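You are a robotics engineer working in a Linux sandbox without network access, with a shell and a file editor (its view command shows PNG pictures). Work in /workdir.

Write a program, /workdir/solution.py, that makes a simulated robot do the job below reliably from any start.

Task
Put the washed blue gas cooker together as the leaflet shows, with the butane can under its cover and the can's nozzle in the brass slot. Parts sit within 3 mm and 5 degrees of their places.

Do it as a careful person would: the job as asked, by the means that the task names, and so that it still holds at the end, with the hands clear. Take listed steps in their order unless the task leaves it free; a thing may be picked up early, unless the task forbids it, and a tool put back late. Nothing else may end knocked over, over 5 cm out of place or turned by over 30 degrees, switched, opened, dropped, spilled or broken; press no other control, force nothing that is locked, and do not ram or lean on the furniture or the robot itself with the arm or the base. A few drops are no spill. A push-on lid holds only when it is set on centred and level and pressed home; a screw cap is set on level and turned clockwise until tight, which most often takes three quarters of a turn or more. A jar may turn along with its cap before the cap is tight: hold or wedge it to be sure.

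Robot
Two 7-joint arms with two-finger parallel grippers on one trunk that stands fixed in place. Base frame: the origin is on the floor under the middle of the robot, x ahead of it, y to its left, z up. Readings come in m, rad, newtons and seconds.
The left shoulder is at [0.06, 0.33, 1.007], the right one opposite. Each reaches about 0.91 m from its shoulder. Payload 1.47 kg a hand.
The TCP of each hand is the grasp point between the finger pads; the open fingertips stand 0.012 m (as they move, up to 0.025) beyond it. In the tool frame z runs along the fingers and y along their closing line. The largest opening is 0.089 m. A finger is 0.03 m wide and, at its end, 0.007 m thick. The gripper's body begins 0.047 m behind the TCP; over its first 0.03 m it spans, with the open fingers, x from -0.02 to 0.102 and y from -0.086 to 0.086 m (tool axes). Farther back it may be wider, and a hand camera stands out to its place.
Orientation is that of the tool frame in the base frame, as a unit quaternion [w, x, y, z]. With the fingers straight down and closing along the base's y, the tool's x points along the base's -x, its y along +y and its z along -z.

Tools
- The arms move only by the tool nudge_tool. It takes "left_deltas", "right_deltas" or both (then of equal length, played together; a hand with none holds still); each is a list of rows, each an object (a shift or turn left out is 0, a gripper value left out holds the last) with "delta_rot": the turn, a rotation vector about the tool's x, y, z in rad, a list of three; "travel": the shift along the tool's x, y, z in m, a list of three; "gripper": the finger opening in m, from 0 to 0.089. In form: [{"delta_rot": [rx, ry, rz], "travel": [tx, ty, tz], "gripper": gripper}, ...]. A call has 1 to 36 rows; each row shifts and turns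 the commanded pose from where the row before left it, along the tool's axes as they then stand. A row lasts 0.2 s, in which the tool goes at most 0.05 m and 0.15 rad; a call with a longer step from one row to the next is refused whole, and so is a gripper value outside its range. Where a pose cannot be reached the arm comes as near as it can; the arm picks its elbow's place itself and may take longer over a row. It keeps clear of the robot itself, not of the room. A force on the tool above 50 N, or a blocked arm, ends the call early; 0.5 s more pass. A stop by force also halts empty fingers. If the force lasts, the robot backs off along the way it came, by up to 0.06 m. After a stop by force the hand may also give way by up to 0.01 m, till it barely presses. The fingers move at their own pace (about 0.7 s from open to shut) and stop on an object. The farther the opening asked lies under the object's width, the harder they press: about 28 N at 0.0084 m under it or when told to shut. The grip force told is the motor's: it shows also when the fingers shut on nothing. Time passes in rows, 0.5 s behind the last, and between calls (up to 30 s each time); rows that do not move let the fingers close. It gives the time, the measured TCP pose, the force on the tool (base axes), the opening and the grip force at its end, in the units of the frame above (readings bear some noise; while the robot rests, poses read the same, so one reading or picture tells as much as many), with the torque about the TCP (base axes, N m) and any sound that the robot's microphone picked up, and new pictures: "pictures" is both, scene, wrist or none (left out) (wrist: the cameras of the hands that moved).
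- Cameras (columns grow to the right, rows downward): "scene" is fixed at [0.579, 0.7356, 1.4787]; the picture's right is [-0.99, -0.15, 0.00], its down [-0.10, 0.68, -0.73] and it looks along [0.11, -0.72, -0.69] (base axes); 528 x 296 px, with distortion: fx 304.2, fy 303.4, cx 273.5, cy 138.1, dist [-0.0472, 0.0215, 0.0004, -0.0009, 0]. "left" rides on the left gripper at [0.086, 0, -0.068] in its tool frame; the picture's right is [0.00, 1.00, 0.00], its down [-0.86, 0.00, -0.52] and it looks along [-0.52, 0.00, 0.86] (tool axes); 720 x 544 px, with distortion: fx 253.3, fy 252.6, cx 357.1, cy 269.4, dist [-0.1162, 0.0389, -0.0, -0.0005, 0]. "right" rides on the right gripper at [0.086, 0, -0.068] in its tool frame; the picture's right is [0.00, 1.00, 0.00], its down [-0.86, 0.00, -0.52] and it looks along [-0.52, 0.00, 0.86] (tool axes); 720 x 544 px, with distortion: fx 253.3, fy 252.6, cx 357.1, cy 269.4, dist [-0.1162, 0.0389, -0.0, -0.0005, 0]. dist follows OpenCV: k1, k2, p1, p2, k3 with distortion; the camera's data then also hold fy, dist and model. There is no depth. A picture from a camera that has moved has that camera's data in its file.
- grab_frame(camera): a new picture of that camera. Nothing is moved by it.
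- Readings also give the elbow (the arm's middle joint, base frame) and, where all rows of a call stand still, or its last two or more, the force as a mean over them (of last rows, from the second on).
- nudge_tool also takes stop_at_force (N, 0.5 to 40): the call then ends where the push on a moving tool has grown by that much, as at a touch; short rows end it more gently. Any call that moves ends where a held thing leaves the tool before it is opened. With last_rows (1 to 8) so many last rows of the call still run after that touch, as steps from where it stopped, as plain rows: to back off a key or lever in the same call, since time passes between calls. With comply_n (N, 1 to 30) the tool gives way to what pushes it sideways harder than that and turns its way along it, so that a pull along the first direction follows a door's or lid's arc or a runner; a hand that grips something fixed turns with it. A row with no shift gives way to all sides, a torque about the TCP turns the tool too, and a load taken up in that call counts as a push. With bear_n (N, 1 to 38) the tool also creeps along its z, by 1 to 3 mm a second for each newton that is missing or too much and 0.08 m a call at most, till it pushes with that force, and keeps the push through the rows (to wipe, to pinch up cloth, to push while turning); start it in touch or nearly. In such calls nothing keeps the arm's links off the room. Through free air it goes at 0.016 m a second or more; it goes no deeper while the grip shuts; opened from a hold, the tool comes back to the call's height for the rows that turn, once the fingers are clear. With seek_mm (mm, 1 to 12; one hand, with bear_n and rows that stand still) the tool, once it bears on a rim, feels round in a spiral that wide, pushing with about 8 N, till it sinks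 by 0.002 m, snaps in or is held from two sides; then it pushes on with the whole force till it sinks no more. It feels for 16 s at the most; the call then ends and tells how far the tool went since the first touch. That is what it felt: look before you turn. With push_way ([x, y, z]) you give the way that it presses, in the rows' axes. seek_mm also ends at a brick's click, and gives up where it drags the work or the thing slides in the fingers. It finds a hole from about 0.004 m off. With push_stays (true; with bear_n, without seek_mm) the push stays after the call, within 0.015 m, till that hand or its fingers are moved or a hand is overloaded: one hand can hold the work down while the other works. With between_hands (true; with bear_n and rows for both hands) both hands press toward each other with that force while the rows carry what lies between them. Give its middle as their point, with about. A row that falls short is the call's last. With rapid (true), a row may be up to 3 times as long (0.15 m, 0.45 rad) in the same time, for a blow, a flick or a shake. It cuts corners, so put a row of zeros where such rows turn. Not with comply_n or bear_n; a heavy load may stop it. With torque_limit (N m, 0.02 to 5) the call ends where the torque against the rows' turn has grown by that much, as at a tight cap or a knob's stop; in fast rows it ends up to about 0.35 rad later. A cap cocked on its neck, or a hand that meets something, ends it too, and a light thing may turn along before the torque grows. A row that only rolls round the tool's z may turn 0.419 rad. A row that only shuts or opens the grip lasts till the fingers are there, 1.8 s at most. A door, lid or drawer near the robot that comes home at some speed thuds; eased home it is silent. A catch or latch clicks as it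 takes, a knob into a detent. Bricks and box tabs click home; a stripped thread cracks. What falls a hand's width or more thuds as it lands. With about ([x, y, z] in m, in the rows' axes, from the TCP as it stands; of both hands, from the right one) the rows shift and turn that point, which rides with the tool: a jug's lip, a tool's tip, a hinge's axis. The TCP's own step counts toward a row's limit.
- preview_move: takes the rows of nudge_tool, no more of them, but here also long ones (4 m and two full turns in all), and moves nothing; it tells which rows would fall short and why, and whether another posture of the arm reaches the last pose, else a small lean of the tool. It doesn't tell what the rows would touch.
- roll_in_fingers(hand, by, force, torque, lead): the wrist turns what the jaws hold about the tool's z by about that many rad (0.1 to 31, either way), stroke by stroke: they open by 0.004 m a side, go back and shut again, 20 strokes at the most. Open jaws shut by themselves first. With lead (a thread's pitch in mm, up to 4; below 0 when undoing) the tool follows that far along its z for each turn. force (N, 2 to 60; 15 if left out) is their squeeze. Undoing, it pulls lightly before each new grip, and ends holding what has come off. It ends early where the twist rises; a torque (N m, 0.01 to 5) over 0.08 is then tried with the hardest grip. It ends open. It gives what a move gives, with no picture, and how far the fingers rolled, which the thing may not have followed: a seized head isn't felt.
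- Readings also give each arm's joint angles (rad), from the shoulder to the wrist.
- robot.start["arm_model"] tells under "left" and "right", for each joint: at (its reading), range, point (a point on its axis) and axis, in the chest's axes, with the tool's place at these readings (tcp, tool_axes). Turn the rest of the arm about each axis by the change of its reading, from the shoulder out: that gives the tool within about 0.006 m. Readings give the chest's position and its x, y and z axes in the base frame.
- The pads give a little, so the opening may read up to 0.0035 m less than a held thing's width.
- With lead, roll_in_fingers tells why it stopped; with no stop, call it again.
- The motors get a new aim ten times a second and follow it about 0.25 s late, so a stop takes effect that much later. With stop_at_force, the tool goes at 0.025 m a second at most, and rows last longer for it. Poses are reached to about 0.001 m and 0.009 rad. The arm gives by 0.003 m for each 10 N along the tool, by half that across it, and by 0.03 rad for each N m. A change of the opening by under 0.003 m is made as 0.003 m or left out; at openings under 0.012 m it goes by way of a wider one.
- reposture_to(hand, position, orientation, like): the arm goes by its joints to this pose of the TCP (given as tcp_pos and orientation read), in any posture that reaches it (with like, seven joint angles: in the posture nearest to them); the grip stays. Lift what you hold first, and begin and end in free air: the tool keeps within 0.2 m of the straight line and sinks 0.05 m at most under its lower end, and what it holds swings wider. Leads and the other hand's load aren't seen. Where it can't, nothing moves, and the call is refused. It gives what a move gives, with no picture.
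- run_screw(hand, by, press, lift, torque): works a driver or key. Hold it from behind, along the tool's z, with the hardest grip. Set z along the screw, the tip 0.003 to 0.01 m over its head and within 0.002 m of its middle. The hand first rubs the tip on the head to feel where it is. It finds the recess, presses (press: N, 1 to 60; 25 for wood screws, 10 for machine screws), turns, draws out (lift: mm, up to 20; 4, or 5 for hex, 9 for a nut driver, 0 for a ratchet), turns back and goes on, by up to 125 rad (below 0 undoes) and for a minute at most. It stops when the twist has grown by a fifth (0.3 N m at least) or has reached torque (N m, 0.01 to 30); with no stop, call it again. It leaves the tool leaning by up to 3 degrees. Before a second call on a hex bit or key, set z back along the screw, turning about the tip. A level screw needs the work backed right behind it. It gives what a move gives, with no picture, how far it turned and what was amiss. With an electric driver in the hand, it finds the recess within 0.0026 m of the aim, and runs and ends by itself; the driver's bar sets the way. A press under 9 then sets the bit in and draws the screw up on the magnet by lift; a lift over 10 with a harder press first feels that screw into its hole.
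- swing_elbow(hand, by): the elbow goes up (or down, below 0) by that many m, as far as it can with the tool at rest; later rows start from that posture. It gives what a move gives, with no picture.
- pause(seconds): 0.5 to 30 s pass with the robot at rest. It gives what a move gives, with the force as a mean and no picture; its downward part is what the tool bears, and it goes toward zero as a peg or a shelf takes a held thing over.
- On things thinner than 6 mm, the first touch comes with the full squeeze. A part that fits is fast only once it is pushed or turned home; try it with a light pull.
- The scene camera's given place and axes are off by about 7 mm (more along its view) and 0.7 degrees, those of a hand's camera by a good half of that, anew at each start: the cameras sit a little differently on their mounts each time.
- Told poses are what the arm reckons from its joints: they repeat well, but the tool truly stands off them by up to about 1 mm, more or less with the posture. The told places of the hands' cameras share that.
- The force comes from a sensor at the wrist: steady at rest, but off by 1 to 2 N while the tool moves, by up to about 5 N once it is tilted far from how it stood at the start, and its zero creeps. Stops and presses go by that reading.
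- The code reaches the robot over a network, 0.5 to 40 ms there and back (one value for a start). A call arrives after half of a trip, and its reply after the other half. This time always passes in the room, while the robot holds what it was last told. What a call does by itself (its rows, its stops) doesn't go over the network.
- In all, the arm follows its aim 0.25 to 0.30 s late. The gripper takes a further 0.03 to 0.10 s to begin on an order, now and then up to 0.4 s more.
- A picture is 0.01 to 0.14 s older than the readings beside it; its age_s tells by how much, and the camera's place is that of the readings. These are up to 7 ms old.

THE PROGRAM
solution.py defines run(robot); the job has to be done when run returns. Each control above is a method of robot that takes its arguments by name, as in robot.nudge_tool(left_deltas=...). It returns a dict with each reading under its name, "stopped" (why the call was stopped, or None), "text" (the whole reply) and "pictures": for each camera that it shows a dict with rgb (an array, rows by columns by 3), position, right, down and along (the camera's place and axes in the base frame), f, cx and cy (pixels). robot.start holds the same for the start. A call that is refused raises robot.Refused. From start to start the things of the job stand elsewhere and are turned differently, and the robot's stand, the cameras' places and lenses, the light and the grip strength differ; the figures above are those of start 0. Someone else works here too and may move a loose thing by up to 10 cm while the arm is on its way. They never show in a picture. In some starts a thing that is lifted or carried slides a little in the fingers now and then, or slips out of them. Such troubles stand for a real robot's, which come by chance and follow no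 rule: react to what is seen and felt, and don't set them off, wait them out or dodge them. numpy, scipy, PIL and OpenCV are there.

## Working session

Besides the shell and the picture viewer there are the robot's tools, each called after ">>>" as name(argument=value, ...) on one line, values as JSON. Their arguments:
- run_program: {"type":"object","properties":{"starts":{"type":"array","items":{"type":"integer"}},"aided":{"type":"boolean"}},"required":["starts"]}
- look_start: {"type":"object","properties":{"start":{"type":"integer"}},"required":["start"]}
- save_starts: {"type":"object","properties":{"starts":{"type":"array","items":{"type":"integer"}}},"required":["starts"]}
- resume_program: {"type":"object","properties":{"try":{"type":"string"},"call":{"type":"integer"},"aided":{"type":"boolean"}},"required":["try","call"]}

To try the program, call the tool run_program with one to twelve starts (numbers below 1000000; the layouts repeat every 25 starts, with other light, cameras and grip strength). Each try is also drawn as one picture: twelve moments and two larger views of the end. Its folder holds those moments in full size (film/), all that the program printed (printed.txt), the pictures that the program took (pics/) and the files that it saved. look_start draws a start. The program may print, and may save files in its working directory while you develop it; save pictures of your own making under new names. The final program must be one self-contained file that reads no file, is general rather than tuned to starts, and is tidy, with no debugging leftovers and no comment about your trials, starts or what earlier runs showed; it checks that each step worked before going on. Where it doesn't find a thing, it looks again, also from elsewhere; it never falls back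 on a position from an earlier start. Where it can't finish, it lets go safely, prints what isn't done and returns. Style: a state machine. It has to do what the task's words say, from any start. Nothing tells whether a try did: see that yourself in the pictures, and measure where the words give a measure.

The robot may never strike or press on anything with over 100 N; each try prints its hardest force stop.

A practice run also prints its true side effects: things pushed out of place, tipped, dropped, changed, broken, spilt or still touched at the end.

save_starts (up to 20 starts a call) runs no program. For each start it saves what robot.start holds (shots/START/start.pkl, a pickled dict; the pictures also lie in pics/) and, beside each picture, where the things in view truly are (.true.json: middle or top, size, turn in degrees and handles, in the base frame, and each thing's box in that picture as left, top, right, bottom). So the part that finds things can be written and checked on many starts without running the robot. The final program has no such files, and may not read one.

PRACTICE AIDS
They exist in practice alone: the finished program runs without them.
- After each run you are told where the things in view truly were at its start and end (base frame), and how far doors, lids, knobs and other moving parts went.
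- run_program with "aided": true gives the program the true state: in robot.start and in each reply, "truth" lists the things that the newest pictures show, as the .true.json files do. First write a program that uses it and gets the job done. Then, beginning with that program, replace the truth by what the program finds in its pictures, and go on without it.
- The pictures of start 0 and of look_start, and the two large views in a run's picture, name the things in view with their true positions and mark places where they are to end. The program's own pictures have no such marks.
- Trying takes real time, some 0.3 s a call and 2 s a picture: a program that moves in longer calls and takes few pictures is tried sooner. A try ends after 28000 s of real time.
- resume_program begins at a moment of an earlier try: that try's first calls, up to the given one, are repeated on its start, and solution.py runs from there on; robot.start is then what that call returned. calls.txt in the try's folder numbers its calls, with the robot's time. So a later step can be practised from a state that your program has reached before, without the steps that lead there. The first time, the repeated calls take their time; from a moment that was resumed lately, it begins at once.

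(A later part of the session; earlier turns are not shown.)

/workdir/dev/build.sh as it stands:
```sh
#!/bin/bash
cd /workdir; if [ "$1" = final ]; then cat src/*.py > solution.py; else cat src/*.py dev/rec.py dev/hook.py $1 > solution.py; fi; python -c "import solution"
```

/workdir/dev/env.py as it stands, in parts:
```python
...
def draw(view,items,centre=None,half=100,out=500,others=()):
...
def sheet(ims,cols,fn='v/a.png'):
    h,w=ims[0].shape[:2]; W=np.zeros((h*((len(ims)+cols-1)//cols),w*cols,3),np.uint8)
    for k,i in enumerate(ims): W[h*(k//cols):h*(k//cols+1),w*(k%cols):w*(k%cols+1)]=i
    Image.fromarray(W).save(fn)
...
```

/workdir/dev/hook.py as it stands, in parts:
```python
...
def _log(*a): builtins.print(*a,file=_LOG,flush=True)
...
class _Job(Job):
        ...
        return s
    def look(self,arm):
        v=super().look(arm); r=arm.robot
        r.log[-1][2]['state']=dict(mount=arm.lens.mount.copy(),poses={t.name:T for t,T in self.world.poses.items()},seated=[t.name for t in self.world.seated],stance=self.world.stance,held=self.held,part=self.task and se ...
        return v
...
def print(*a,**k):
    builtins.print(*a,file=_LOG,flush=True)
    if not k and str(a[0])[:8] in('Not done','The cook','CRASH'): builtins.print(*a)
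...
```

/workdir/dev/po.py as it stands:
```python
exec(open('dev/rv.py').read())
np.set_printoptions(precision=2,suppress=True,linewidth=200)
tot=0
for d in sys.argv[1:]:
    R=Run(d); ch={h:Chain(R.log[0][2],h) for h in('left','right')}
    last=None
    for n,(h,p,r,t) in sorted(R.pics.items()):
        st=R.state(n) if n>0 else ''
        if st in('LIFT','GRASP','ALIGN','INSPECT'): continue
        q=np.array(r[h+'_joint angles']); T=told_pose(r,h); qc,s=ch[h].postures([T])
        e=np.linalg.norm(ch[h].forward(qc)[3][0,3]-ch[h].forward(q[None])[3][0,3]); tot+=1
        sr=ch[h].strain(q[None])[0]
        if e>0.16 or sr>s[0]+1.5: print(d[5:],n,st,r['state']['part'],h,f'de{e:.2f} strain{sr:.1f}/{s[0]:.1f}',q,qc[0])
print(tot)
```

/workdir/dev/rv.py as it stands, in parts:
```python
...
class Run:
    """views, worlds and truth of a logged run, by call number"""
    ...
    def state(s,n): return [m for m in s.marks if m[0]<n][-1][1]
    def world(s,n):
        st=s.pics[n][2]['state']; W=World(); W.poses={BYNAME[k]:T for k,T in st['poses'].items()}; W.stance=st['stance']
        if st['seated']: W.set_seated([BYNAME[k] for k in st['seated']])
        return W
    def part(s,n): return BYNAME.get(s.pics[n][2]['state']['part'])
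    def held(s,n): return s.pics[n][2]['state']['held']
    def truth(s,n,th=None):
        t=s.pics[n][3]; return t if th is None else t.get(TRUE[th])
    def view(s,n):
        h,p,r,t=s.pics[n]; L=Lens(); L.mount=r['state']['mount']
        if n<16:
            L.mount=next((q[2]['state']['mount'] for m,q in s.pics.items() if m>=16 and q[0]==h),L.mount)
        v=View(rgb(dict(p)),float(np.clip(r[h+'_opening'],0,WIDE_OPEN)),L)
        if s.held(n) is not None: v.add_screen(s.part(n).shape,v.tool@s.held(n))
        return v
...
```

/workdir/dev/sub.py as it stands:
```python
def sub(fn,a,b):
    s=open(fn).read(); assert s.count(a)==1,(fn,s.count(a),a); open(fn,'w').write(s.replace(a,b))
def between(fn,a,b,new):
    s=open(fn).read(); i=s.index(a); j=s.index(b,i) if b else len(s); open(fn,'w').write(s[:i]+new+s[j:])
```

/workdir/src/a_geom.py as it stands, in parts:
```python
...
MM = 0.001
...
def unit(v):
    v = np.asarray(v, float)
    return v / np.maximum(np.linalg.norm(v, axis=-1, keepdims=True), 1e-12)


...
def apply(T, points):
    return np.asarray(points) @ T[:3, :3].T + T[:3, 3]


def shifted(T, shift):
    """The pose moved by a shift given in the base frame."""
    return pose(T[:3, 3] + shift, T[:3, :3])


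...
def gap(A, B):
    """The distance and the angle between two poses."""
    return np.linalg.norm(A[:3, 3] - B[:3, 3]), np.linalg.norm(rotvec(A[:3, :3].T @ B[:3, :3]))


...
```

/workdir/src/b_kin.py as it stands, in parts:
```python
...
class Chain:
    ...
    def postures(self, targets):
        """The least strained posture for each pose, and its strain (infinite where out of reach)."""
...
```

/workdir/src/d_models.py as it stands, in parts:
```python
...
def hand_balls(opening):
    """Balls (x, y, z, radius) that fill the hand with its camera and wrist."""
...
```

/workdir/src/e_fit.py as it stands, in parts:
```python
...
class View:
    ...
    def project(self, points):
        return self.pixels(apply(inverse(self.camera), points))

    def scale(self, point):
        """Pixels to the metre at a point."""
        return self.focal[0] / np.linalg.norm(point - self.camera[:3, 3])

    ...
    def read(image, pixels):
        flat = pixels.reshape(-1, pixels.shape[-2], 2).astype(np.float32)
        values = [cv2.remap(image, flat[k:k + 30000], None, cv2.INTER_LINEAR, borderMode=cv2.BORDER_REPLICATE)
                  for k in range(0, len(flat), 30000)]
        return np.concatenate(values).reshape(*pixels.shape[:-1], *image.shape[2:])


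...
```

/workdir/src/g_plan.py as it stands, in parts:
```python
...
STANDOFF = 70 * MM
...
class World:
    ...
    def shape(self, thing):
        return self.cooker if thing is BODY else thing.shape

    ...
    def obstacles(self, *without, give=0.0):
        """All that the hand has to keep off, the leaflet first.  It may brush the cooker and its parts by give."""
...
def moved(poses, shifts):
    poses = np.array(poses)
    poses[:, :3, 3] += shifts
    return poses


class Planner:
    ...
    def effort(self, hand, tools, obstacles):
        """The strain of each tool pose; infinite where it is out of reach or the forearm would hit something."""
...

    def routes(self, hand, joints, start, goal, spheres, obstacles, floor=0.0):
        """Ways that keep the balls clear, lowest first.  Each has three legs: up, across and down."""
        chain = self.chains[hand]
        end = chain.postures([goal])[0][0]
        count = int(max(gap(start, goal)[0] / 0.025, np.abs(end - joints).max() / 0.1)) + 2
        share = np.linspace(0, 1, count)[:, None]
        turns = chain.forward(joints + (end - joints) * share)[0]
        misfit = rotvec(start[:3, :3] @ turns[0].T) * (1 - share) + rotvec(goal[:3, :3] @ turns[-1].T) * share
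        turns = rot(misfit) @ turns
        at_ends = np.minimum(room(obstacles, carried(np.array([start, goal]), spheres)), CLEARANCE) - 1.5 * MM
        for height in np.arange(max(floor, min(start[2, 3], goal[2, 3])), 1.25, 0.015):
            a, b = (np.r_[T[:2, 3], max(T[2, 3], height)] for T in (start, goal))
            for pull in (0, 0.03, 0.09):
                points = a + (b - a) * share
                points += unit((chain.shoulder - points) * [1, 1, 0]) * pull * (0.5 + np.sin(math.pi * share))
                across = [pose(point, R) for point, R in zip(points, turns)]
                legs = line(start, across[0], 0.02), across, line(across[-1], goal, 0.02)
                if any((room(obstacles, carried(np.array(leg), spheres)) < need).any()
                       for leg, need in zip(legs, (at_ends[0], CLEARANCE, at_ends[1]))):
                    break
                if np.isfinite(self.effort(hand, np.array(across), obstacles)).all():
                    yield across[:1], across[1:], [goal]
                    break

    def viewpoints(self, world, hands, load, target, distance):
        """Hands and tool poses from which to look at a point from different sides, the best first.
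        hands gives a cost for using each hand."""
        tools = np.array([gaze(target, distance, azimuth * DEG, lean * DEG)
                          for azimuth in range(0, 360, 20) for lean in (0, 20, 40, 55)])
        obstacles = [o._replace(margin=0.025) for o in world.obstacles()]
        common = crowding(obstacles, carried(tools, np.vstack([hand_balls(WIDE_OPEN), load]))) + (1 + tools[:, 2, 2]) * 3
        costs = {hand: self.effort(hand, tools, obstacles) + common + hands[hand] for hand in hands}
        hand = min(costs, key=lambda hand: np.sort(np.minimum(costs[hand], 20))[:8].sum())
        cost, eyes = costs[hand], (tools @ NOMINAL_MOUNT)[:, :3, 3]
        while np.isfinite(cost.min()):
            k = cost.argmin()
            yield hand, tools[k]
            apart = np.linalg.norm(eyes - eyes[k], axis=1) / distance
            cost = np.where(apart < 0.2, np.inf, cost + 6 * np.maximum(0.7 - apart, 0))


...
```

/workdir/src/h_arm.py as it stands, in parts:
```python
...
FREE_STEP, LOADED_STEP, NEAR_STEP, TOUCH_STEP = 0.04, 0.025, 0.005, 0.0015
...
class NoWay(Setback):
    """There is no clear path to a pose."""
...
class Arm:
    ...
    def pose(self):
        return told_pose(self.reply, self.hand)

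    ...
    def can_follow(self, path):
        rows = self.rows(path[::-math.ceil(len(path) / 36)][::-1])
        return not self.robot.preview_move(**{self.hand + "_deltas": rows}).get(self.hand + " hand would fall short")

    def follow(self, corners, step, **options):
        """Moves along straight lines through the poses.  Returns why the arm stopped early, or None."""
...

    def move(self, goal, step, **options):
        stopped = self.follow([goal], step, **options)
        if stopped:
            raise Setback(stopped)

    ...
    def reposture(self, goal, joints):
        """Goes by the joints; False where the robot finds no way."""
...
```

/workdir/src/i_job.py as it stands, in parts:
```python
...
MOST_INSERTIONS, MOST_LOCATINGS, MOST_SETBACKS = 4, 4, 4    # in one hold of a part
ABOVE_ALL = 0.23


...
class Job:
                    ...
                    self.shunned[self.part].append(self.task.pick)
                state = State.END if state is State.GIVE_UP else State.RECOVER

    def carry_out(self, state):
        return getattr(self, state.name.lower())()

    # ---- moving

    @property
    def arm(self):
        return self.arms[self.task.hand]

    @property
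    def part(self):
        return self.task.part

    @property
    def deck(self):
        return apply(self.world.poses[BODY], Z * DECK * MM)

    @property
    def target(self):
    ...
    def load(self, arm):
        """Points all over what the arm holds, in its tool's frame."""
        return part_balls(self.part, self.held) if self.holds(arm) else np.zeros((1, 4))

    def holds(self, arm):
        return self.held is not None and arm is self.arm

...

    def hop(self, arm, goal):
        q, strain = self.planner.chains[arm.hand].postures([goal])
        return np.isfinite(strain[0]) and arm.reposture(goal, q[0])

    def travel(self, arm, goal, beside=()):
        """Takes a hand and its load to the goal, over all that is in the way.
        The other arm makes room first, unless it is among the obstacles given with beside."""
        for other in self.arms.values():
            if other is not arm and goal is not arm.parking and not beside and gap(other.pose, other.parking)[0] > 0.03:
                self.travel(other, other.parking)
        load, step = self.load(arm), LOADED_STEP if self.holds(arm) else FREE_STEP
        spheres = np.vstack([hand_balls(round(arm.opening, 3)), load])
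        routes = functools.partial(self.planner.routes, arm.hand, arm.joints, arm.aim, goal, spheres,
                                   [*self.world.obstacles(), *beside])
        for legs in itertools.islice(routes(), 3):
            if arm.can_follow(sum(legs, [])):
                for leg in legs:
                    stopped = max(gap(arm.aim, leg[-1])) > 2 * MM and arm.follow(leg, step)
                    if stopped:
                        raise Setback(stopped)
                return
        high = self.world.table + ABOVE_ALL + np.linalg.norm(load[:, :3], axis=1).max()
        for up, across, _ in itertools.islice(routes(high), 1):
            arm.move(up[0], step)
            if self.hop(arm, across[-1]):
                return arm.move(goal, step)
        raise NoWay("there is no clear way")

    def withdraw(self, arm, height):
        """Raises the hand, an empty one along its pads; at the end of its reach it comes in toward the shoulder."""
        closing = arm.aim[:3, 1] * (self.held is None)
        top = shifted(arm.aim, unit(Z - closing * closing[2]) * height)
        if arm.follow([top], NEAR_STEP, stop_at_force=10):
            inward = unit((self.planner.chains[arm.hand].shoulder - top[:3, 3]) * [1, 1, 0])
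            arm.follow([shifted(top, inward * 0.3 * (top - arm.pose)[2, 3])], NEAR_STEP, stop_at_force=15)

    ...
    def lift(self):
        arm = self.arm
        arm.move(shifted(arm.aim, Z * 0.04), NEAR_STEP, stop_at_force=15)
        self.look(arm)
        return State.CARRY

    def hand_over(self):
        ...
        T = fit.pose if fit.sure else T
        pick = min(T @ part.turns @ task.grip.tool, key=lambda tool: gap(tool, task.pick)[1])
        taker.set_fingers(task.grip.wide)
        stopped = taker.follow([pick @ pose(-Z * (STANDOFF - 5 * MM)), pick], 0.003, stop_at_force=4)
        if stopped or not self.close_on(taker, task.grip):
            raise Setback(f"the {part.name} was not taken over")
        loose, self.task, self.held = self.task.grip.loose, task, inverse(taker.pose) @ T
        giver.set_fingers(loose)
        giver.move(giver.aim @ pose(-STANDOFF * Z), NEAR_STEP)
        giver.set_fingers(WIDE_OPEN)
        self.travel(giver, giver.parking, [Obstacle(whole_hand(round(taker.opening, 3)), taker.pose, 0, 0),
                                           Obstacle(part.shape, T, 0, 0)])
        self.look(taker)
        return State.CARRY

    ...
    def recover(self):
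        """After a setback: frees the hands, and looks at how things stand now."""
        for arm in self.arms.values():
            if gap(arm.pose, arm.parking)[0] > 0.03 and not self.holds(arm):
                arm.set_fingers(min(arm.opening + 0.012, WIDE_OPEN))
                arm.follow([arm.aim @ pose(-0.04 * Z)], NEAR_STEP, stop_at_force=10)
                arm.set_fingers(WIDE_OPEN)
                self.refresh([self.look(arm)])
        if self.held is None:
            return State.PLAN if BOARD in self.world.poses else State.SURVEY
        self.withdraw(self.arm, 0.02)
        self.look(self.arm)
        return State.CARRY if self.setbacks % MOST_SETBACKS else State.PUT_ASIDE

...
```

```bash
cd /workdir && cat > /tmp/ed.py <<'EOF'
exec(open('dev/sub.py').read())
J='src/i_job.py'; G='src/g_plan.py'
between(J,'    def hop(self, arm, goal):','    def withdraw(self','''    def hop(self, arm, goal):
        """Goes by the joints into the easiest posture for the goal.  False where that cannot be done."""
        q, strain = self.planner.chains[arm.hand].postures([goal])
        return np.isfinite(strain[0]) and arm.reposture(goal, q[0])

    def glide(self, arm, goal, beside=()):
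        """Takes a hand and its load to the goal in straight lines, over all that is in the way.  False if it cannot."""
        spheres = np.vstack([hand_balls(round(arm.opening, 3)), self.load(arm)])
        routes = self.planner.routes(arm.hand, arm.joints, arm.aim, goal, spheres, [*self.world.obstacles(), *beside])
        for legs in itertools.islice(routes, 3):
            if arm.can_follow(sum(legs, [])):
                for leg in legs:
                    if max(gap(arm.aim, leg[-1])) > 2 * MM:
                        arm.move(leg, LOADED_STEP if self.holds(arm) else FREE_STEP)
                return True
        return False

    def travel(self, arm, goal, beside=()):
        """Takes a hand to the goal.  The other arm makes room first, unless it is among the obstacles beside.
        Long straight moves wind the arm up, so an empty hand makes its wide swings by the joints, high up."""
        for other in self.arms.values():
            if other is not arm and goal is not arm.parking and not beside and not other.parked:
                self.travel(other, other.parking)
        near = np.abs(self.planner.chains[arm.hand].postures([goal])[0][0] - arm.joints)[:5].max() < WIDE_SWING
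        if (near or beside or self.holds(arm)) and self.glide(arm, goal, beside):
            return
        high = self.world.table + ABOVE_ALL + max(np.linalg.norm(self.load(arm)[:, :3], axis=1).max(), HAND_RADIUS)
        start, end = (self.planner.gate(self.world, arm.hand, T, high) for T in (arm.aim, goal))
        if not beside and (arm.pose[2, 3] > high or self.glide(arm, start)):
            self.hop(arm, end)
        if not self.glide(arm, goal, beside):
            raise NoWay("there is no clear way")

''')
sub(J,"ABOVE_ALL = 0.23\n","ABOVE_ALL, HAND_RADIUS = 0.21, 0.11\nWIDE_SWING = 0.9\n")
sub(J,"            if gap(arm.pose, arm.parking)[0] > 0.03 and not self.holds(arm):","            if not arm.parked and not self.holds(arm):")
sub(J,"arm.move(shifted(arm.aim, Z * 0.04), NEAR_STEP, stop_at_force=15)","arm.move([shifted(arm.aim, Z * 0.04)], NEAR_STEP, stop_at_force=15)")
sub(J,"giver.move(giver.aim @ pose(-STANDOFF * Z), NEAR_STEP)","giver.move([giver.aim @ pose(-STANDOFF * Z)], NEAR_STEP)")
H='src/h_arm.py'
sub(H,'''    def move(self, goal, step, **options):
        stopped = self.follow([goal], step, **options)
''','''    def move(self, corners, step, **options):
        """Like follow, for moves that must not stop early."""
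        stopped = self.follow(corners, step, **options)
''')
sub(H,'''    @property
    def joints(self):''','''    @property
    def parked(self):
        return gap(self.pose, self.parking)[0] < 0.03

    @property
    def joints(self):''')
sub(G,"spheres, obstacles, floor=0.0):","spheres, obstacles):")
sub(G,"np.arange(max(floor, min(start[2, 3], goal[2, 3])), 1.25, 0.015)","np.arange(min(start[2, 3], goal[2, 3]), 1.25, 0.015)")
sub(G,'''    def viewpoints(self''','''    def gate(self, world, hand, tool, height):
        """An easy pose over a tool pose, at least at that height, and nearer to the shoulder if need be."""
        pulls = np.arange(0, 0.3, 0.05)
        inward = unit((self.chains[hand].shoulder - tool[:3, 3]) * [1, 1, 0])
        gates = moved([tool] * len(pulls), np.outer(pulls, inward) + Z * max(height - tool[2, 3], 0))
        return gates[np.argmin(self.effort(hand, gates, world.obstacles()) + 2 * pulls)]

    def viewpoints(self''')
EOF
python /tmp/ed.py && dev/build.sh && sed -i 's/elif name==.reposture_to. and n>16: _log(f.   #{n} reposture.,r\[.stopped.\] or ..)/elif name=="reposture_to" and n>16: _log(f"   #{n} hop",r["stopped"] or "")/' dev/hook.py && grep -n 'hop' dev/hook.py; cat dev/rec.py
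```

```text
21:        elif name=="reposture_to" and n>16: _log(f"   #{n} hop",r["stopped"] or "")

# ---- development only: records every reply
import pickle as _pickle
class Recorder:
    def __init__(self, robot):
        self._robot = robot; self.start = robot.start; self.Refused = robot.Refused
        self.log = []; self._keep('start', {}, robot.start)
    def _keep(self, name, kw, r):
        d = {k: v for k, v in r.items() if k not in ('pictures', 'text')}
        d['pictures'] = {c: {k: v for k, v in p.items() if k != 'rgb'} for c, p in r.get('pictures', {}).items()}
        self.log.append((name, kw, d))
    def __getattr__(self, name):
        def call(**kw):
            r = getattr(self._robot, name)(**kw)
            self._keep(name, kw, r)
            return r
        return call
    def save(self):
        _pickle.dump(self.log, open('log.pkl', 'wb'))
```

```bash
cd /workdir && python - <<'EOF'
exec(open('dev/sub.py').read())
sub('dev/hook.py',"    def look(self,arm):\n","""    def hop(self,arm,goal):
        ok=super().hop(arm,goal)
        if not ok: _log('   HOP FAILED None',arm.hand,arm.pose[:3,3]*1000,goal[:3,3]*1000,arm.joints)
        return ok
    def look(self,arm):
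""")
EOF
dev/build.sh
```

```text
(no output)
```

>>> run_program(starts=[1107,1042,46,53,1092,26], aided=true)

```text
start 1107: the program ran to its end; ended at 441 s after 252 calls; force stops 0; side effects: none; picture: runs/027_start1107/film.png
truly, at the start (base frame, m): blue cooker body middle [0.601, -0.01, 0.793], turned -90.0 degrees; round drip pan middle [0.652, 0.22, 0.76], turned 104.0 degrees; black pan support middle [0.68, -0.245, 0.78], turned -90.0 degrees; silver burner cup middle [0.429, 0.157, 0.761], turned -102.0 degrees; brass flame ring middle [0.623, 0.392, 0.76], turned 106.0 degrees; black burner cap middle [0.537, 0.421, 0.759], turned 117.0 degrees; green butane can middle [0.531, -0.227, 0.82], turned -41.0 degrees; blue can cover middle [0.501, -0.394, 0.794], turned 92.0 degrees; yellow prep board middle [0.61, -0.01, 0.746], turned -90.0 degrees
truly, at the end (base frame, m): blue cooker body middle [0.601, -0.01, 0.793], turned -90.0 degrees; round drip pan middle [0.609, 0.032, 0.826], turned 84.0 degrees; black pan support middle [0.61, 0.032, 0.849], turned 0.0 degrees; silver burner cup middle [0.61, 0.032, 0.833], turned -161.0 degrees; brass flame ring middle [0.61, 0.032, 0.847], turned 110.0 degrees; black burner cap middle [0.61, 0.032, 0.857], turned 103.0 degrees; green butane can middle [0.604, -0.098, 0.81], turned 90.0 degrees; blue can cover middle [0.61, -0.099, 0.82], turned 90.0 degrees
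The cooker is put together.

start 1042: the program ran to its end; ended at 481 s after 283 calls; force stops 0; side effects: none; picture: runs/027_start1042/film.png
truly, at the start (base frame, m): blue cooker body middle [0.686, -0.038, 0.793], turned -180.0 degrees; round drip pan middle [0.793, 0.189, 0.76], turned -93.0 degrees; black pan support middle [0.776, -0.251, 0.78], turned -91.0 degrees; silver burner cup middle [0.552, 0.178, 0.764], turned 80.0 degrees; brass flame ring middle [0.626, 0.256, 0.76], turned -91.0 degrees; black burner cap middle [0.676, 0.382, 0.759], turned 69.0 degrees; green butane can middle [0.656, -0.257, 0.82], turned -67.0 degrees; blue can cover middle [0.731, -0.416, 0.794], turned -66.0 degrees; yellow prep board middle [0.708, -0.015, 0.746], turned -91.0 degrees
truly, at the end (base frame, m): blue cooker body middle [0.686, -0.038, 0.793], turned -180.0 degrees; round drip pan middle [0.729, -0.047, 0.826], turned -88.0 degrees; black pan support middle [0.729, -0.046, 0.849], turned 1.0 degrees; silver burner cup middle [0.728, -0.047, 0.833], turned 81.0 degrees; brass flame ring middle [0.729, -0.047, 0.847], turned 125.0 degrees; black burner cap middle [0.729, -0.047, 0.857], turned -43.0 degrees; green butane can middle [0.597, -0.042, 0.81], turned 0.0 degrees; blue can cover middle [0.598, -0.047, 0.82], turned 0.0 degrees
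The cooker is put together.

start 46: the program ran to its end; ended at 888 s after 436 calls; force stops 0; side effects: none; picture: runs/027_start46/film.png
truly, at the start (base frame, m): blue cooker body middle [0.55, -0.059, 0.793], turned -90.0 degrees; round drip pan middle [0.636, 0.176, 0.76], turned -90.0 degrees; black pan support middle [0.627, -0.294, 0.78], turned -90.0 degrees; silver burner cup middle [0.38, 0.052, 0.761], turned -115.0 degrees; brass flame ring middle [0.493, 0.393, 0.756], turned -87.0 degrees; black burner cap middle [0.507, 0.262, 0.759], turned -33.0 degrees; green butane can middle [0.413, -0.26, 0.82], turned -10.0 degrees; blue can cover middle [0.482, -0.422, 0.794], turned -7.0 degrees; yellow prep board middle [0.559, -0.059, 0.746], turned -90.0 degrees
truly, at the end (base frame, m): blue cooker body middle [0.55, -0.059, 0.793], turned -90.0 degrees; round drip pan middle [0.56, -0.017, 0.826], turned -81.0 degrees; black pan support middle [0.56, -0.016, 0.849], turned 0.0 degrees; silver burner cup middle [0.559, -0.017, 0.833], turned -137.0 degrees; brass flame ring middle [0.559, -0.018, 0.847], turned -87.0 degrees; black burner cap middle [0.56, -0.018, 0.857], turned -26.0 degrees; blue can cover middle [0.559, -0.147, 0.82], turned -90.0 degrees
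The cooker is put together.

start 53: the program ran to its end; ended at 562 s after 318 calls; force stops 0; side effects: none; picture: runs/027_start53/film.png
truly, at the start (base frame, m): blue cooker body middle [0.593, -0.021, 0.793], turned -91.0 degrees; round drip pan middle [0.68, 0.213, 0.76], turned -91.0 degrees; black pan support middle [0.67, -0.257, 0.78], turned -91.0 degrees; silver burner cup middle [0.449, 0.167, 0.764], turned 79.0 degrees; brass flame ring middle [0.533, 0.317, 0.76], turned 89.0 degrees; black burner cap middle [0.524, 0.431, 0.754], turned -127.0 degrees; green butane can middle [0.452, -0.246, 0.82], turned 77.0 degrees; blue can cover middle [0.578, -0.391, 0.794], turned -91.0 degrees; yellow prep board middle [0.602, -0.021, 0.746], turned -91.0 degrees
truly, at the end (base frame, m): blue cooker body middle [0.593, -0.021, 0.793], turned -91.0 degrees; round drip pan middle [0.603, 0.021, 0.826], turned -97.0 degrees; black pan support middle [0.604, 0.021, 0.849], turned 179.0 degrees; brass flame ring middle [0.603, 0.021, 0.847], turned 96.0 degrees; black burner cap middle [0.603, 0.021, 0.857], turned -119.0 degrees; blue can cover middle [0.601, -0.109, 0.82], turned -91.0 degrees
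The cooker is put together.

start 1092: the program ran to its end; ended at 555 s after 315 calls; force stops 0; side effects: none; picture: runs/027_start1092/film.png
truly, at the start (base frame, m): blue cooker body middle [0.686, -0.038, 0.793], turned -180.0 degrees; round drip pan middle [0.793, 0.189, 0.76], turned -93.0 degrees; black pan support middle [0.776, -0.251, 0.78], turned -91.0 degrees; silver burner cup middle [0.552, 0.178, 0.764], turned 80.0 degrees; brass flame ring middle [0.626, 0.256, 0.76], turned -91.0 degrees; black burner cap middle [0.676, 0.382, 0.759], turned 69.0 degrees; green butane can middle [0.656, -0.257, 0.82], turned -67.0 degrees; blue can cover middle [0.731, -0.416, 0.794], turned -66.0 degrees
truly, at the end (base frame, m): blue cooker body middle [0.686, -0.038, 0.793], turned -180.0 degrees; round drip pan middle [0.729, -0.046, 0.826], turned -135.0 degrees; black pan support middle [0.729, -0.046, 0.849], turned 1.0 degrees; silver burner cup middle [0.728, -0.046, 0.833], turned 65.0 degrees; brass flame ring middle [0.728, -0.046, 0.847], turned -21.0 degrees; black burner cap middle [0.728, -0.046, 0.857], turned -39.0 degrees; blue can cover middle [0.598, -0.048, 0.82], turned 0.0 degrees
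The cooker is put together.

start 26: the program ran to its end; ended at 545 s after 330 calls; force stops 0; side effects: none; picture: runs/027_start26/film.png
truly, at the start (base frame, m): blue cooker body middle [0.739, 0.117, 0.793], turned 2.0 degrees; round drip pan middle [0.785, 0.325, 0.76], turned -90.0 degrees; black pan support middle [0.754, -0.119, 0.78], turned -81.0 degrees; silver burner cup middle [0.53, 0.398, 0.761], turned -80.0 degrees; brass flame ring middle [0.71, 0.511, 0.76], turned 140.0 degrees; black burner cap middle [0.594, 0.546, 0.75], turned 154.0 degrees; green butane can middle [0.584, -0.117, 0.82], turned 101.0 degrees; blue can cover middle [0.721, -0.316, 0.794], turned 162.0 degrees; yellow prep board middle [0.71, 0.09, 0.746], turned -90.0 degrees
truly, at the end (base frame, m): blue cooker body middle [0.674, 0.116, 0.793], turned -2.0 degrees; round drip pan middle [0.633, 0.126, 0.826], turned -94.0 degrees; black pan support middle [0.754, -0.119, 0.78], turned -81.0 degrees; silver burner cup middle [0.632, 0.126, 0.833], turned -34.0 degrees; black burner cap middle [0.628, 0.451, 0.759], turned 98.0 degrees; green butane can middle [0.584, -0.117, 0.82], turned 101.0 degrees; blue can cover middle [0.721, -0.316, 0.794], turned 162.0 degrees; yellow prep board middle [0.71, 0.09, 0.746], turned -90.0 degrees
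Not done: black cap, pan support, butane can, can cover
```

```bash
cd /workdir && python dev/brief.py runs/027_* | cut -c1-190; python dev/po.py runs/027_* | cut -c1-200
```

```text
== runs/027_start1042
  #0 SURVE: find butane can () m0.39 s401 at[ 660.4 -247.4  752.2] err[2.4 5.7 0.6] yaw0.0 tilt3.7/0
  #76 APPRO brass ri: refind brass ring m0.70 s159 moved[-41.2  32.    0. ] err[1.3 0.2 0.7] yaw0.0 tilt0.0/0
#85 APPROACH brass ring left cost0.8 lean30 spot=False
  #102 insert brass ring left ['870.4', '872.1', '867.9']    at[-0.9  0.4  0.5] F[0.6 0.  0.3]
  #177 APPRO butane c: refind butane can m0.77 s184 moved[-2.6 -7.4 -0.4] err[0.7 1.  0.1] yaw0.0 tilt0.0/0
#186 APPROACH butane can right cost0.5 lean75 spot=False
  #242 insert can cover right ['914.2', '915.1', '915.3', '914.0', '874.3']    at[ 0.2 -0.8  2. ] F[-0.6 -1.6 -2.4]
== runs/027_start1092
  #0 SURVE: find butane can () None
#15 SEARCH
  #15 SEARC: find butane can (True,) m0.70 s116 at[ 655.2 -259.5  751.4] err[-0.8 -2.5 -0.1] yaw0.0 tilt0.0/0
  #238 CARRY can cove: #241 SLIP z991.4 F[-0.7 -0.1  0.2] open0.0
  #238 CARRY can cove: Setback in CARRY: the part has left the hand.
#247 SEARCH
  #247 SEARC can cove: seating can cover einf m0.16 s161 off[ 2.4 -0.   0. ] err[-104.1  279.3   27.3] yaw51.0 tilt0.1/0
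  #247 SEARC can cove: find can cover (True,) m0.76 s438 at[ 698.5 -328.4  751.9] err[-0.5 -0.4 -0.1] yaw-0.2 tilt0.0/0
#262 APPROACH can cover right cost0.0 lean0 spot=False
== runs/027_start1107
  #0 SURVE: find cooker body () m0.52 s1108 at[610.4  -6.3 752. ] err[0.4 3.6 0.3] yaw0.4 tilt0.0/0
  #220 LIFT can cove: held m0.66 s132 change[-3.9  0.  -1.1][ 0.1 -3.7  0.3] err[-3.5  0.2  0.7] yaw0.1 tilt3.7/0
  #222 CARRY can cove: held m0.65 s140 change[ 4.3 -0.   0.8][-0.1  3.5 -0. ] err[-1.1  0.8 -0.4] yaw-0.3 tilt3.3/3
== runs/027_start26
  #0 SURVE: find silver cup () m0.52 s459 at[531.3 392.5 756.2] err[-9.3 -5.3  0.9] yaw0.0 tilt61.4/59
#15 APPROACH cooker body left cost0.0 lean0 spot=True
#26 DRAG
#33 APPROACH cooker body left cost0.0 lean0 spot=True
#43 DRAG
  #77 APPRO silver c: refind silver cup m0.66 s136 moved[10.1  5.1 -0.7] err[ 0.6 -0.7  0. ] yaw0.0 tilt61.2/59
#83 APPROACH silver cup left cost0.9 lean20 spot=False
  #105 insert silver cup left ['862.8', '852.8']    at[ 0.2  0.8 -0.4] F[0.9 0.4 0.4]
  #123 GRASP brass ri: refind brass ring m0.68 s136 moved[-48.9 -72.7   0. ] err[ 0.3 -1.2 -0. ] yaw0.0 tilt0.0/0
#132 APPROACH brass ring left cost0.4 lean0 spot=False
  #149 insert brass ring left ['866.1', '865.9', '862.7']    at[-0.7  0.6  1.1] F[ 0.1 -0.2  0.4]
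  #175 LIFT black ca: held m0.37 s90 change[ 11.2   0.  -10.5][0.3 7.1 0.1] err[-1.3  6.4 11. ] yaw0.0 tilt1.7/11
  #177 CARRY black ca: held m0.36 s88 change[-0.   0.  -0.3][0.4 2.  0. ] err[-2.6  4.3 10.7] yaw0.0 tilt2.2/10
  #180 ALIGN black ca: #181 touch z887.9 F[-0.7 -0.3  0.8] open55.9
  #180 ALIGN black ca: held m0.42 s89 change[-0.5  0.1  0.4][0.3 0.5 0. ] err[-2.2  4.8 10.3] yaw0.0 tilt0.9/11
  #182 insert black cap left ['887.6', '887.6', '887.3', '887.7', '887.7', '887.4', '887.2', '887.5', '886.6', '886.6']    at[-0.8  2.5 23. ] F[-0.3 -0.2 -0.8]
#210 LOCATE
  #210 LOCAT black ca: held m0.43 s90 change[-1.4  0.3  2.2][ 0.3 -1.9  0. ] err[3.8 4.7 6.7] yaw0.0 tilt7.8/14
  #210 LOCAT black ca: held m0.38 s90 change[ 0.   0.1 -0.1][-0.   0.2 -0. ] err[-1.3 -0.4  9.7] yaw0.0 tilt32.7/26
  #217 CARRY black ca: held m0.35 s92 change[-0.   0.   0.3][ 0.1 -1.1  0. ] err[1.  3.8 8.3] yaw0.0 tilt0.8/7
  #220 ALIGN black ca: held m0.34 s97 change[-1.3  0.1  1.5][ 0.5 -1.6  0.1] err[1.4 3.3 5.8] yaw0.0 tilt1.8/7
  #222 insert black cap left ['886.9', '886.8', '886.8', '887.0', '887.0', '886.1', '886.4', '886.8', '886.8', '887.1']    at[ 0.1 -2.6 20.2] F[-0.3  0.  -1.2]
  #250 ALIGN black ca: held m0.40 s99 change[-2.2  0.2  1.5][ 1.5 -3.6  0.4] err[0.  0.8 4.8] yaw0.0 tilt4.0/6
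  #252 insert black cap left ['885.8', '885.9', '886.0', '885.4', '885.6', '885.1', '884.6', '884.3', '884.0']    at[-2.4  3.7 16.9] F[-0.6  0.1 -1.8]
#280 LOCATE
  #293 insert black cap left ['883.6', '884.1', '884.0', '885.1', '885.2', '883.7', '883.4', '884.9', '883.2']    at[-3.4 -0.1 17.1] F[-0.9  0.8 -1.6]
#321 PUT_ASIDE
#326 PUT_ASIDE
#326 GIVE_UP
== runs/027_start46
  #0 SURVE: find silver cup () m0.42 s567 at[ 719.5 -104.   756.9] err[ 350.4 -155.2    0.7] yaw0.0 tilt66.3/59
#43 SEARCH
  #43 SEARC drip pan: find silver cup (False,) m0.51 s93 at[ 411.1 -354.3  761.6] err[  24.3 -406.6   10.5] yaw0.0 tilt34.6/59
  #43 SEARC drip pan: find silver cup (True,) m0.51 s93 at[ 411.1 -354.3  761.6] err[  24.3 -406.6   10.5] yaw0.0 tilt34.6/59
  #60 APPRO silver c: find silver cup () m0.49 s142 at[ 634.7 -264.4  756.9] err[ 258.1 -315.6    7.4] yaw0.0 tilt16.6/59
  #60 APPRO silver c: refind silver cup m0.49 s142 moved[223.6  89.8  -4.7] err[ 258.1 -315.6    7.4] yaw0.0 tilt16.6/59
#70 APPROACH silver cup right cost1.5 lean8 spot=False
  #70 APPRO silver c: find silver cup () m0.61 s89 at[ 412.6 -331.   760.4] err[  26.5 -382.9    9.7] yaw0.0 tilt30.3/59
  #70 APPRO silver c: refind silver cup m0.61 s89 moved[-222.2  -66.6    3.5] err[  26.5 -382.9    9.7] yaw0.0 tilt30.3/59
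#79 SEARCH
  #79 SEARC silver c: find silver cup (False,) m0.41 s200 at[ 699.3 -142.7  760.6] err[ 325.6 -194.3    9.8] yaw0.0 tilt31.4/59
  #79 SEARC silver c: find silver cup (True,) m0.52 s274 at[ 715.8 -199.4  753. ] err[ 342.  -251.     2.3] yaw0.0 tilt31.4/59
#92 APPROACH silver cup right cost3.9 lean29 spot=False
  #92 APPRO silver c: find silver cup () None
  #92 APPRO silver c: refind silver cup None
#98 SEARCH
  #98 SEARC silver c: find silver cup (False,) None
  #98 SEARC silver c: find silver cup (True,) None
  #98 SEARC silver c: find silver cup (True,) m0.69 s426 at[389.4  49.7 755.2] err[-1.  -1.3  0.2] yaw0.0 tilt60.0/59
#158 APPROACH silver cup right cost0.1 lean60 spot=False
  #211 insert brass ring left ['865.7', '862.9']    at[0.7 0.9 2. ] F[-0.4 -0.1  0.8]
  #267 CARRY pan supp: #269 SLIP z940.9 F[ 0.2 -0.1 -0.1] open0.0
  #267 CARRY pan supp: Setback in CARRY: the part has left the hand.
#275 SEARCH
  #275 SEARC pan supp: seating pan support einf m0.26 s273 off[ 6.6  3.3 -0. ] err[-75.9 262.   69.5] yaw-2.6 tilt0.0/0
  #275 SEARC pan supp: find pan support (True,) m0.83 s984 at[ 638.4 -286.5  752. ] err[0.4 0.5 0.5] yaw-0.4 tilt0.0/0
#284 APPROACH pan support right cost0.0 lean0 spot=False
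  #294 LIFT pan supp: #296 SLIP z851.8 F[ 0.  -0.2  0. ] open0.0
  #294 LIFT pan supp: Setback in LIFT: the part has left the hand.
#302 SEARCH
  #302 SEARC pan supp: seating pan support einf m0.25 s291 off[9.8 3.6 4.1] err[-77.7 257.8  73.6] yaw-0.1 tilt2.7/0
  #302 SEARC pan supp: find pan support (True,) m0.80 s994 at[ 640.5 -286.   752. ] err[0.5 0.  0.5] yaw-0.4 tilt0.0/0
#311 APPROACH pan support right cost0.0 lean0 spot=False
  #323 CARRY pan supp: held m0.76 s302 change[13.3  0.1 27.8][-0.3 17.7 -0.2] err[-0.3 -0.4  0.3] yaw-2.9 tilt17.9/18
  #328 CARRY pan supp: Setback in CARRY: there is no clear way.
  #405 insert can cover right ['918.4', '918.5', '873.4']    at[-0.9 -0.2  1.9] F[-0.4 -0.5 -1.6]
== runs/027_start53
  #34 insert drip pan left ['852.8', '851.4']    at[-0.2 -0.2  4.8] F[-2.3 -1.8 -0.9]
  #70 insert silver cup right ['861.6', '852.0']    at[ 0.  -0.1  0.8] F[-0.3  0.1  0.3]
  #104 ALIGN brass ri: held m0.36 s142 change[-0.  0. -0.][-0.2 -0.1 -0. ] err[ 0.2  0.3 -0.2] yaw0.0 tilt0.5/0
  #106 insert brass ring left ['867.9', '866.8', '863.9']    at[-0.5 -1.3  1.5] F[-0.3 -0.2  0.4]
  #120 INSPE brass ri: seating brass ring e0.08 m0.41 s156 off[-0.2  0.  -0. ] err[-0.3  0.5 -0. ] yaw0.0 tilt0.0/0
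  #148 insert black cap left ['876.3', '876.5', '876.5']    at[-0.1 -0.5  2.8] F[-0.6 -0.6 -0.5]
  #180 LIFT pan supp: #181 SLIP z844.9 F[-0.4 -0.4  0.2] open0.0
  #180 LIFT pan supp: Setback in LIFT: the part has left the hand.
#187 SEARCH
  #187 SEARC pan supp: seating pan support einf m0.16 s213 off[ 7.5 -0.5  0. ] err[-69.1 268.3  69.5] yaw1.6 tilt0.0/0
  #187 SEARC pan supp: find pan support (True,) m0.81 s994 at[ 672.2 -254.4  752.2] err[ 0.2 -0.4  0.7] yaw0.1 tilt0.0/0
#196 APPROACH pan support right cost0.0 lean0 spot=False
  #244 LIFT butane c: held m0.68 s182 change[-9.6  0.   5.9][-0.1 -0.3 -0.3] err[ 1.   1.8 -0.6] yaw0.0 tilt0.1/0
  #285 insert can cover right ['916.8', '872.3']    at[-0.3  0.4  0.2] F[-0.8 -0.7 -0.7]
184
```

```bash
cd /workdir && awk '/APPROACH black cap/{f=1} f' runs/027_start26/dev.log | grep -v touch | head -60 | cut -c1-170; cat dev/h2.py; cat dev/env.py | tail -40
```

```text
#164 APPROACH black cap left cost0.5 lean3 spot=False
   refind black cap m0.58 s104 moved[-0.3 -1.7  0.6] err[ 1.2 -1.5 -1.4] yaw0.0 tilt8.5/11
#168 GRASP
   there sc0.73 s104 d[ 0.2 -0.3  0.3]
   opening 55.9 miss[2.7 0.4 4.3]
#175 LIFT
   held m0.37 s90 change[ 11.2   0.  -10.5][0.3 7.1 0.1] err[-1.3  6.4 11. ] yaw0.0 tilt1.7/11
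#177 CARRY
   held m0.36 s88 change[-0.   0.  -0.3][0.4 2.  0. ] err[-2.6  4.3 10.7] yaw0.0 tilt2.2/10
   cooker sc0.76 s486 moved[-0.8 -0.4 -0.3] err[ 0.1 -1.9 -0.5] yaw0.0 tilt0.1/0
#180 ALIGN
   held m0.42 s89 change[-0.5  0.1  0.4][0.3 0.5 0. ] err[-2.2  4.8 10.3] yaw0.0 tilt0.9/11
   cooker sc0.76 s432 moved[0.3 0.  0.3] err[ 0.4 -1.9 -0.2] yaw0.0 tilt0.1/0
#182 INSERT
   at[-0.8  2.5 23. ] F[-0.3 -0.2 -0.8]
#210 LOCATE
   held m0.43 s90 change[-1.4  0.3  2.2][ 0.3 -1.9  0. ] err[3.8 4.7 6.7] yaw0.0 tilt7.8/14
   held m0.38 s90 change[ 0.   0.1 -0.1][-0.   0.2 -0. ] err[-1.3 -0.4  9.7] yaw0.0 tilt32.7/26
   cooker sc0.80 s1188 moved[-0.4  0.5 -0.2] err[ 0.  -1.4 -0.4] yaw0.1 tilt0.1/0
   refind cooker body m0.79 s1188 moved[-0.4  0.5 -0.2] err[ 0.  -1.4 -0.4] yaw0.1 tilt0.1/0
#217 CARRY
   held m0.35 s92 change[-0.   0.   0.3][ 0.1 -1.1  0. ] err[1.  3.8 8.3] yaw0.0 tilt0.8/7
   cooker sc0.74 s502 moved[-0.  -0.1  0.2] err[ 0.  -1.6 -0.2] yaw0.1 tilt0.1/0
#220 ALIGN
   held m0.34 s97 change[-1.3  0.1  1.5][ 0.5 -1.6  0.1] err[1.4 3.3 5.8] yaw0.0 tilt1.8/7
   cooker sc0.77 s456 moved[ 0.4 -0.2 -0.2] err[ 0.5 -1.8 -0.4] yaw0.0 tilt0.1/0
#222 INSERT
   at[ 0.1 -2.6 20.2] F[-0.3  0.  -1.2]
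#250 ALIGN
   held m0.40 s99 change[-2.2  0.2  1.5][ 1.5 -3.6  0.4] err[0.  0.8 4.8] yaw0.0 tilt4.0/6
   cooker sc0.77 s458 moved[-0.1 -0.2  0.1] err[ 0.4 -2.  -0.3] yaw0.0 tilt0.1/0
#252 INSERT
   at[-2.4  3.7 16.9] F[-0.6  0.1 -1.8]
#280 LOCATE
   held m0.43 s101 change[-3.4  0.3  2.2][ 1.2 -6.5  0.4] err[ 1.  -0.2  2.1] yaw0.0 tilt20.6/19
   held m0.50 s104 change[-1.8  0.4  2.1][ 1.1 -1.4  0.4] err[-0.3 -1.5 -1. ] yaw0.0 tilt19.8/21
   cooker sc0.78 s1165 moved[-0.3  0.5  0.1] err[ 0.  -1.5 -0.1] yaw0.1 tilt0.0/0
   refind cooker body m0.77 s1165 moved[-0.3  0.5  0.1] err[ 0.  -1.5 -0.1] yaw0.1 tilt0.0/0
#287 CARRY
   held m0.49 s104 change[ 0.5  0.3 -0.7][0.3 3.5 0.1] err[-0.9 -2.1 -0.4] yaw0.0 tilt3.4/7
   cooker sc0.78 s444 moved[ 0.1  0.2 -0.1] err[ 0.1 -1.4 -0.2] yaw0.0 tilt0.1/0
#291 ALIGN
   held m0.51 s104 change[ 0.2  0.1 -0. ][-0.3  0.8 -0.1] err[ 0.  -1.4 -0.4] yaw0.0 tilt1.0/7
   cooker sc0.78 s455 moved[ 0.  -0.2 -0.1] err[ 0.2 -1.6 -0.3] yaw0.1 tilt0.1/0
#293 INSERT
   at[-3.4 -0.1 17.1] F[-0.9  0.8 -1.6]
#321 PUT_ASIDE
#321 CARRY
   held m0.54 s104 change[-2.3  0.  -3. ][ -0.4 -53.6  -0.5] err[ 1.9 -0.1 -0.5] yaw0.0 tilt53.6/8
#326 CARRY
#326 PUT_ASIDE
#326 GIVE_UP
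Not done: black cap, pan support, butane can, can cover
# replays the held-part fits of logged runs
exec(open('dev/rv.py').read())
if os.environ.get('VAR'): exec(open(os.environ['VAR']).read())
only=os.environ.get('ONLY')
for d in sys.argv[1:]:
    R=Run(d); held=None
    for n in R.pics:
        P=R.part(n)
        if R.held(n) is None: held=None; continue
        if only and P.name.split()[-1] not in only: continue
        if held is None or R.state(n)=='HAND_OVER': held=R.held(n)
        v=R.view(n); v.screens.pop(P.shape,None); t=R.truth(n,P)
        if R.pics[n][2][R.pics[n][0]+'_opening']<0.0015 or R.pics[n][2][R.pics[n][0]+'_gripper_force']<10: continue
        f=fit_held(P,held,R.world(n),v)
        if f.merit>0.25: held=inverse(v.tool)@f.pose
        T=v.tool@held; e=v.tool[:3,:3].T@R.err(n,P,T); te=tilt(T)/DEG-t['tilt']
        print(P.name.split()[-1],d[5:],n,R.state(n),*np.round([*e,te,f.merit],2),flush=True)
import sys,time; sys.path.insert(0,'dev')
from data import *
for f in ('src/a_geom.py','src/b_kin.py','src/c_shapes.py','dev/pm.py','src/e_fit.py'): exec(compile(open(f).read(),f,'exec'))
np.set_printoptions(precision=2,suppress=True,linewidth=170)
def draw(view,items,centre=None,half=100,out=500,others=()):
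    px=[]
    for sh,T in items:
        t=Trace(view,sh,T,others)
        if len(t.points): px.append((t.place(T)[1],t.outline))
    if centre is None:
        allp=np.vstack([p for p,o in px]) if px else np.array([[360,270.]])
        centre=(allp.min(0)+allp.max(0))/2; half=max(np.ptp(allp,axis=0).max()/2+8,20)
    s=out/(2*half); M=np.array([[s,0,(half-centre[0])*s],[0,s,(half-centre[1])*s]])
    im=cv2.warpAffine(np.clip(view.image,0,255).astype(np.uint8),M,(out,out),flags=cv2.INTER_CUBIC)
    for p,o in px:
        for q,oo in zip(p@M[:,:2].T+M[:,2],o): cv2.circle(im,(int(q[0]*16),int(q[1]*16)),20,(255,0,0) if oo else (0,255,0),-1,cv2.LINE_AA,4)
    return im
def sheet(ims,cols,fn='v/a.png'):
    h,w=ims[0].shape[:2]; W=np.zeros((h*((len(ims)+cols-1)//cols),w*cols,3),np.uint8)
    for k,i in enumerate(ims): W[h*(k//cols):h*(k//cols+1),w*(k%cols):w*(k%cols+1)]=i
    Image.fromarray(W).save(fn)
def tpose(name,t):
    if name=='body': return pose([*t['centre'][:2],t['centre'][2]-0.0413],rot(Z*t['yaw']*DEG))@pose([0,0.009,0])
    return pose([*t['centre'][:2],t['centre'][2]-t['size'][2]/2],rot(Z*t['yaw']*DEG))
```

```bash
cd /workdir && cat > dev/hv.py <<'EOF'
# held views: raw crop and overlay
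exec(open('dev/rv.py').read())
R=Run(sys.argv[1]); ims=[]; ims2=[]
for n in map(int,sys.argv[2:]):
    n=min(R.pics,key=lambda m:abs(m-n)); v=R.view(n); P=R.part(n); v.screens.pop(P.shape,None)
    T=v.tool@R.held(n) if R.held(n) is not None else R.world(n).poses[P]
    c=v.project(apply(T,P.shape.middle)[None])[0]; half=v.scale(apply(T,P.shape.middle))*P.shape.reach*1.2
    ims.append(draw(v,[],c,half,400)); ims2.append(draw(v,[(P.shape,T)],c,half,400)); print(n,R.state(n),R.truth(n,P))
sheet(ims+ims2,len(ims))
EOF
python dev/hv.py runs/027_start26 173 177 293 326
```

```text
173 GRASP {'name': 'black burner cap', 'centre': [0.594, 0.546, 0.75], 'size': [0.056, 0.056, 0.014], 'yaw': 154.0, 'tilt': 11, 'foot_top_z': [0.735, 0.764]}
177 LIFT {'name': 'black burner cap', 'centre': [0.596, 0.546, 0.784], 'size': [0.056, 0.056, 0.014], 'yaw': 153.0, 'tilt': 11, 'foot_top_z': [0.77, 0.799]}
293 ALIGN {'name': 'black burner cap', 'centre': [0.633, 0.126, 0.872], 'size': [0.056, 0.056, 0.014], 'yaw': 97.0, 'tilt': 7, 'foot_top_z': [0.861, 0.883]}
326 CARRY {'name': 'black burner cap', 'centre': [0.628, 0.451, 0.804], 'size': [0.056, 0.056, 0.014], 'yaw': 99.0, 'tilt': 8, 'foot_top_z': [0.793, 0.815]}
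```

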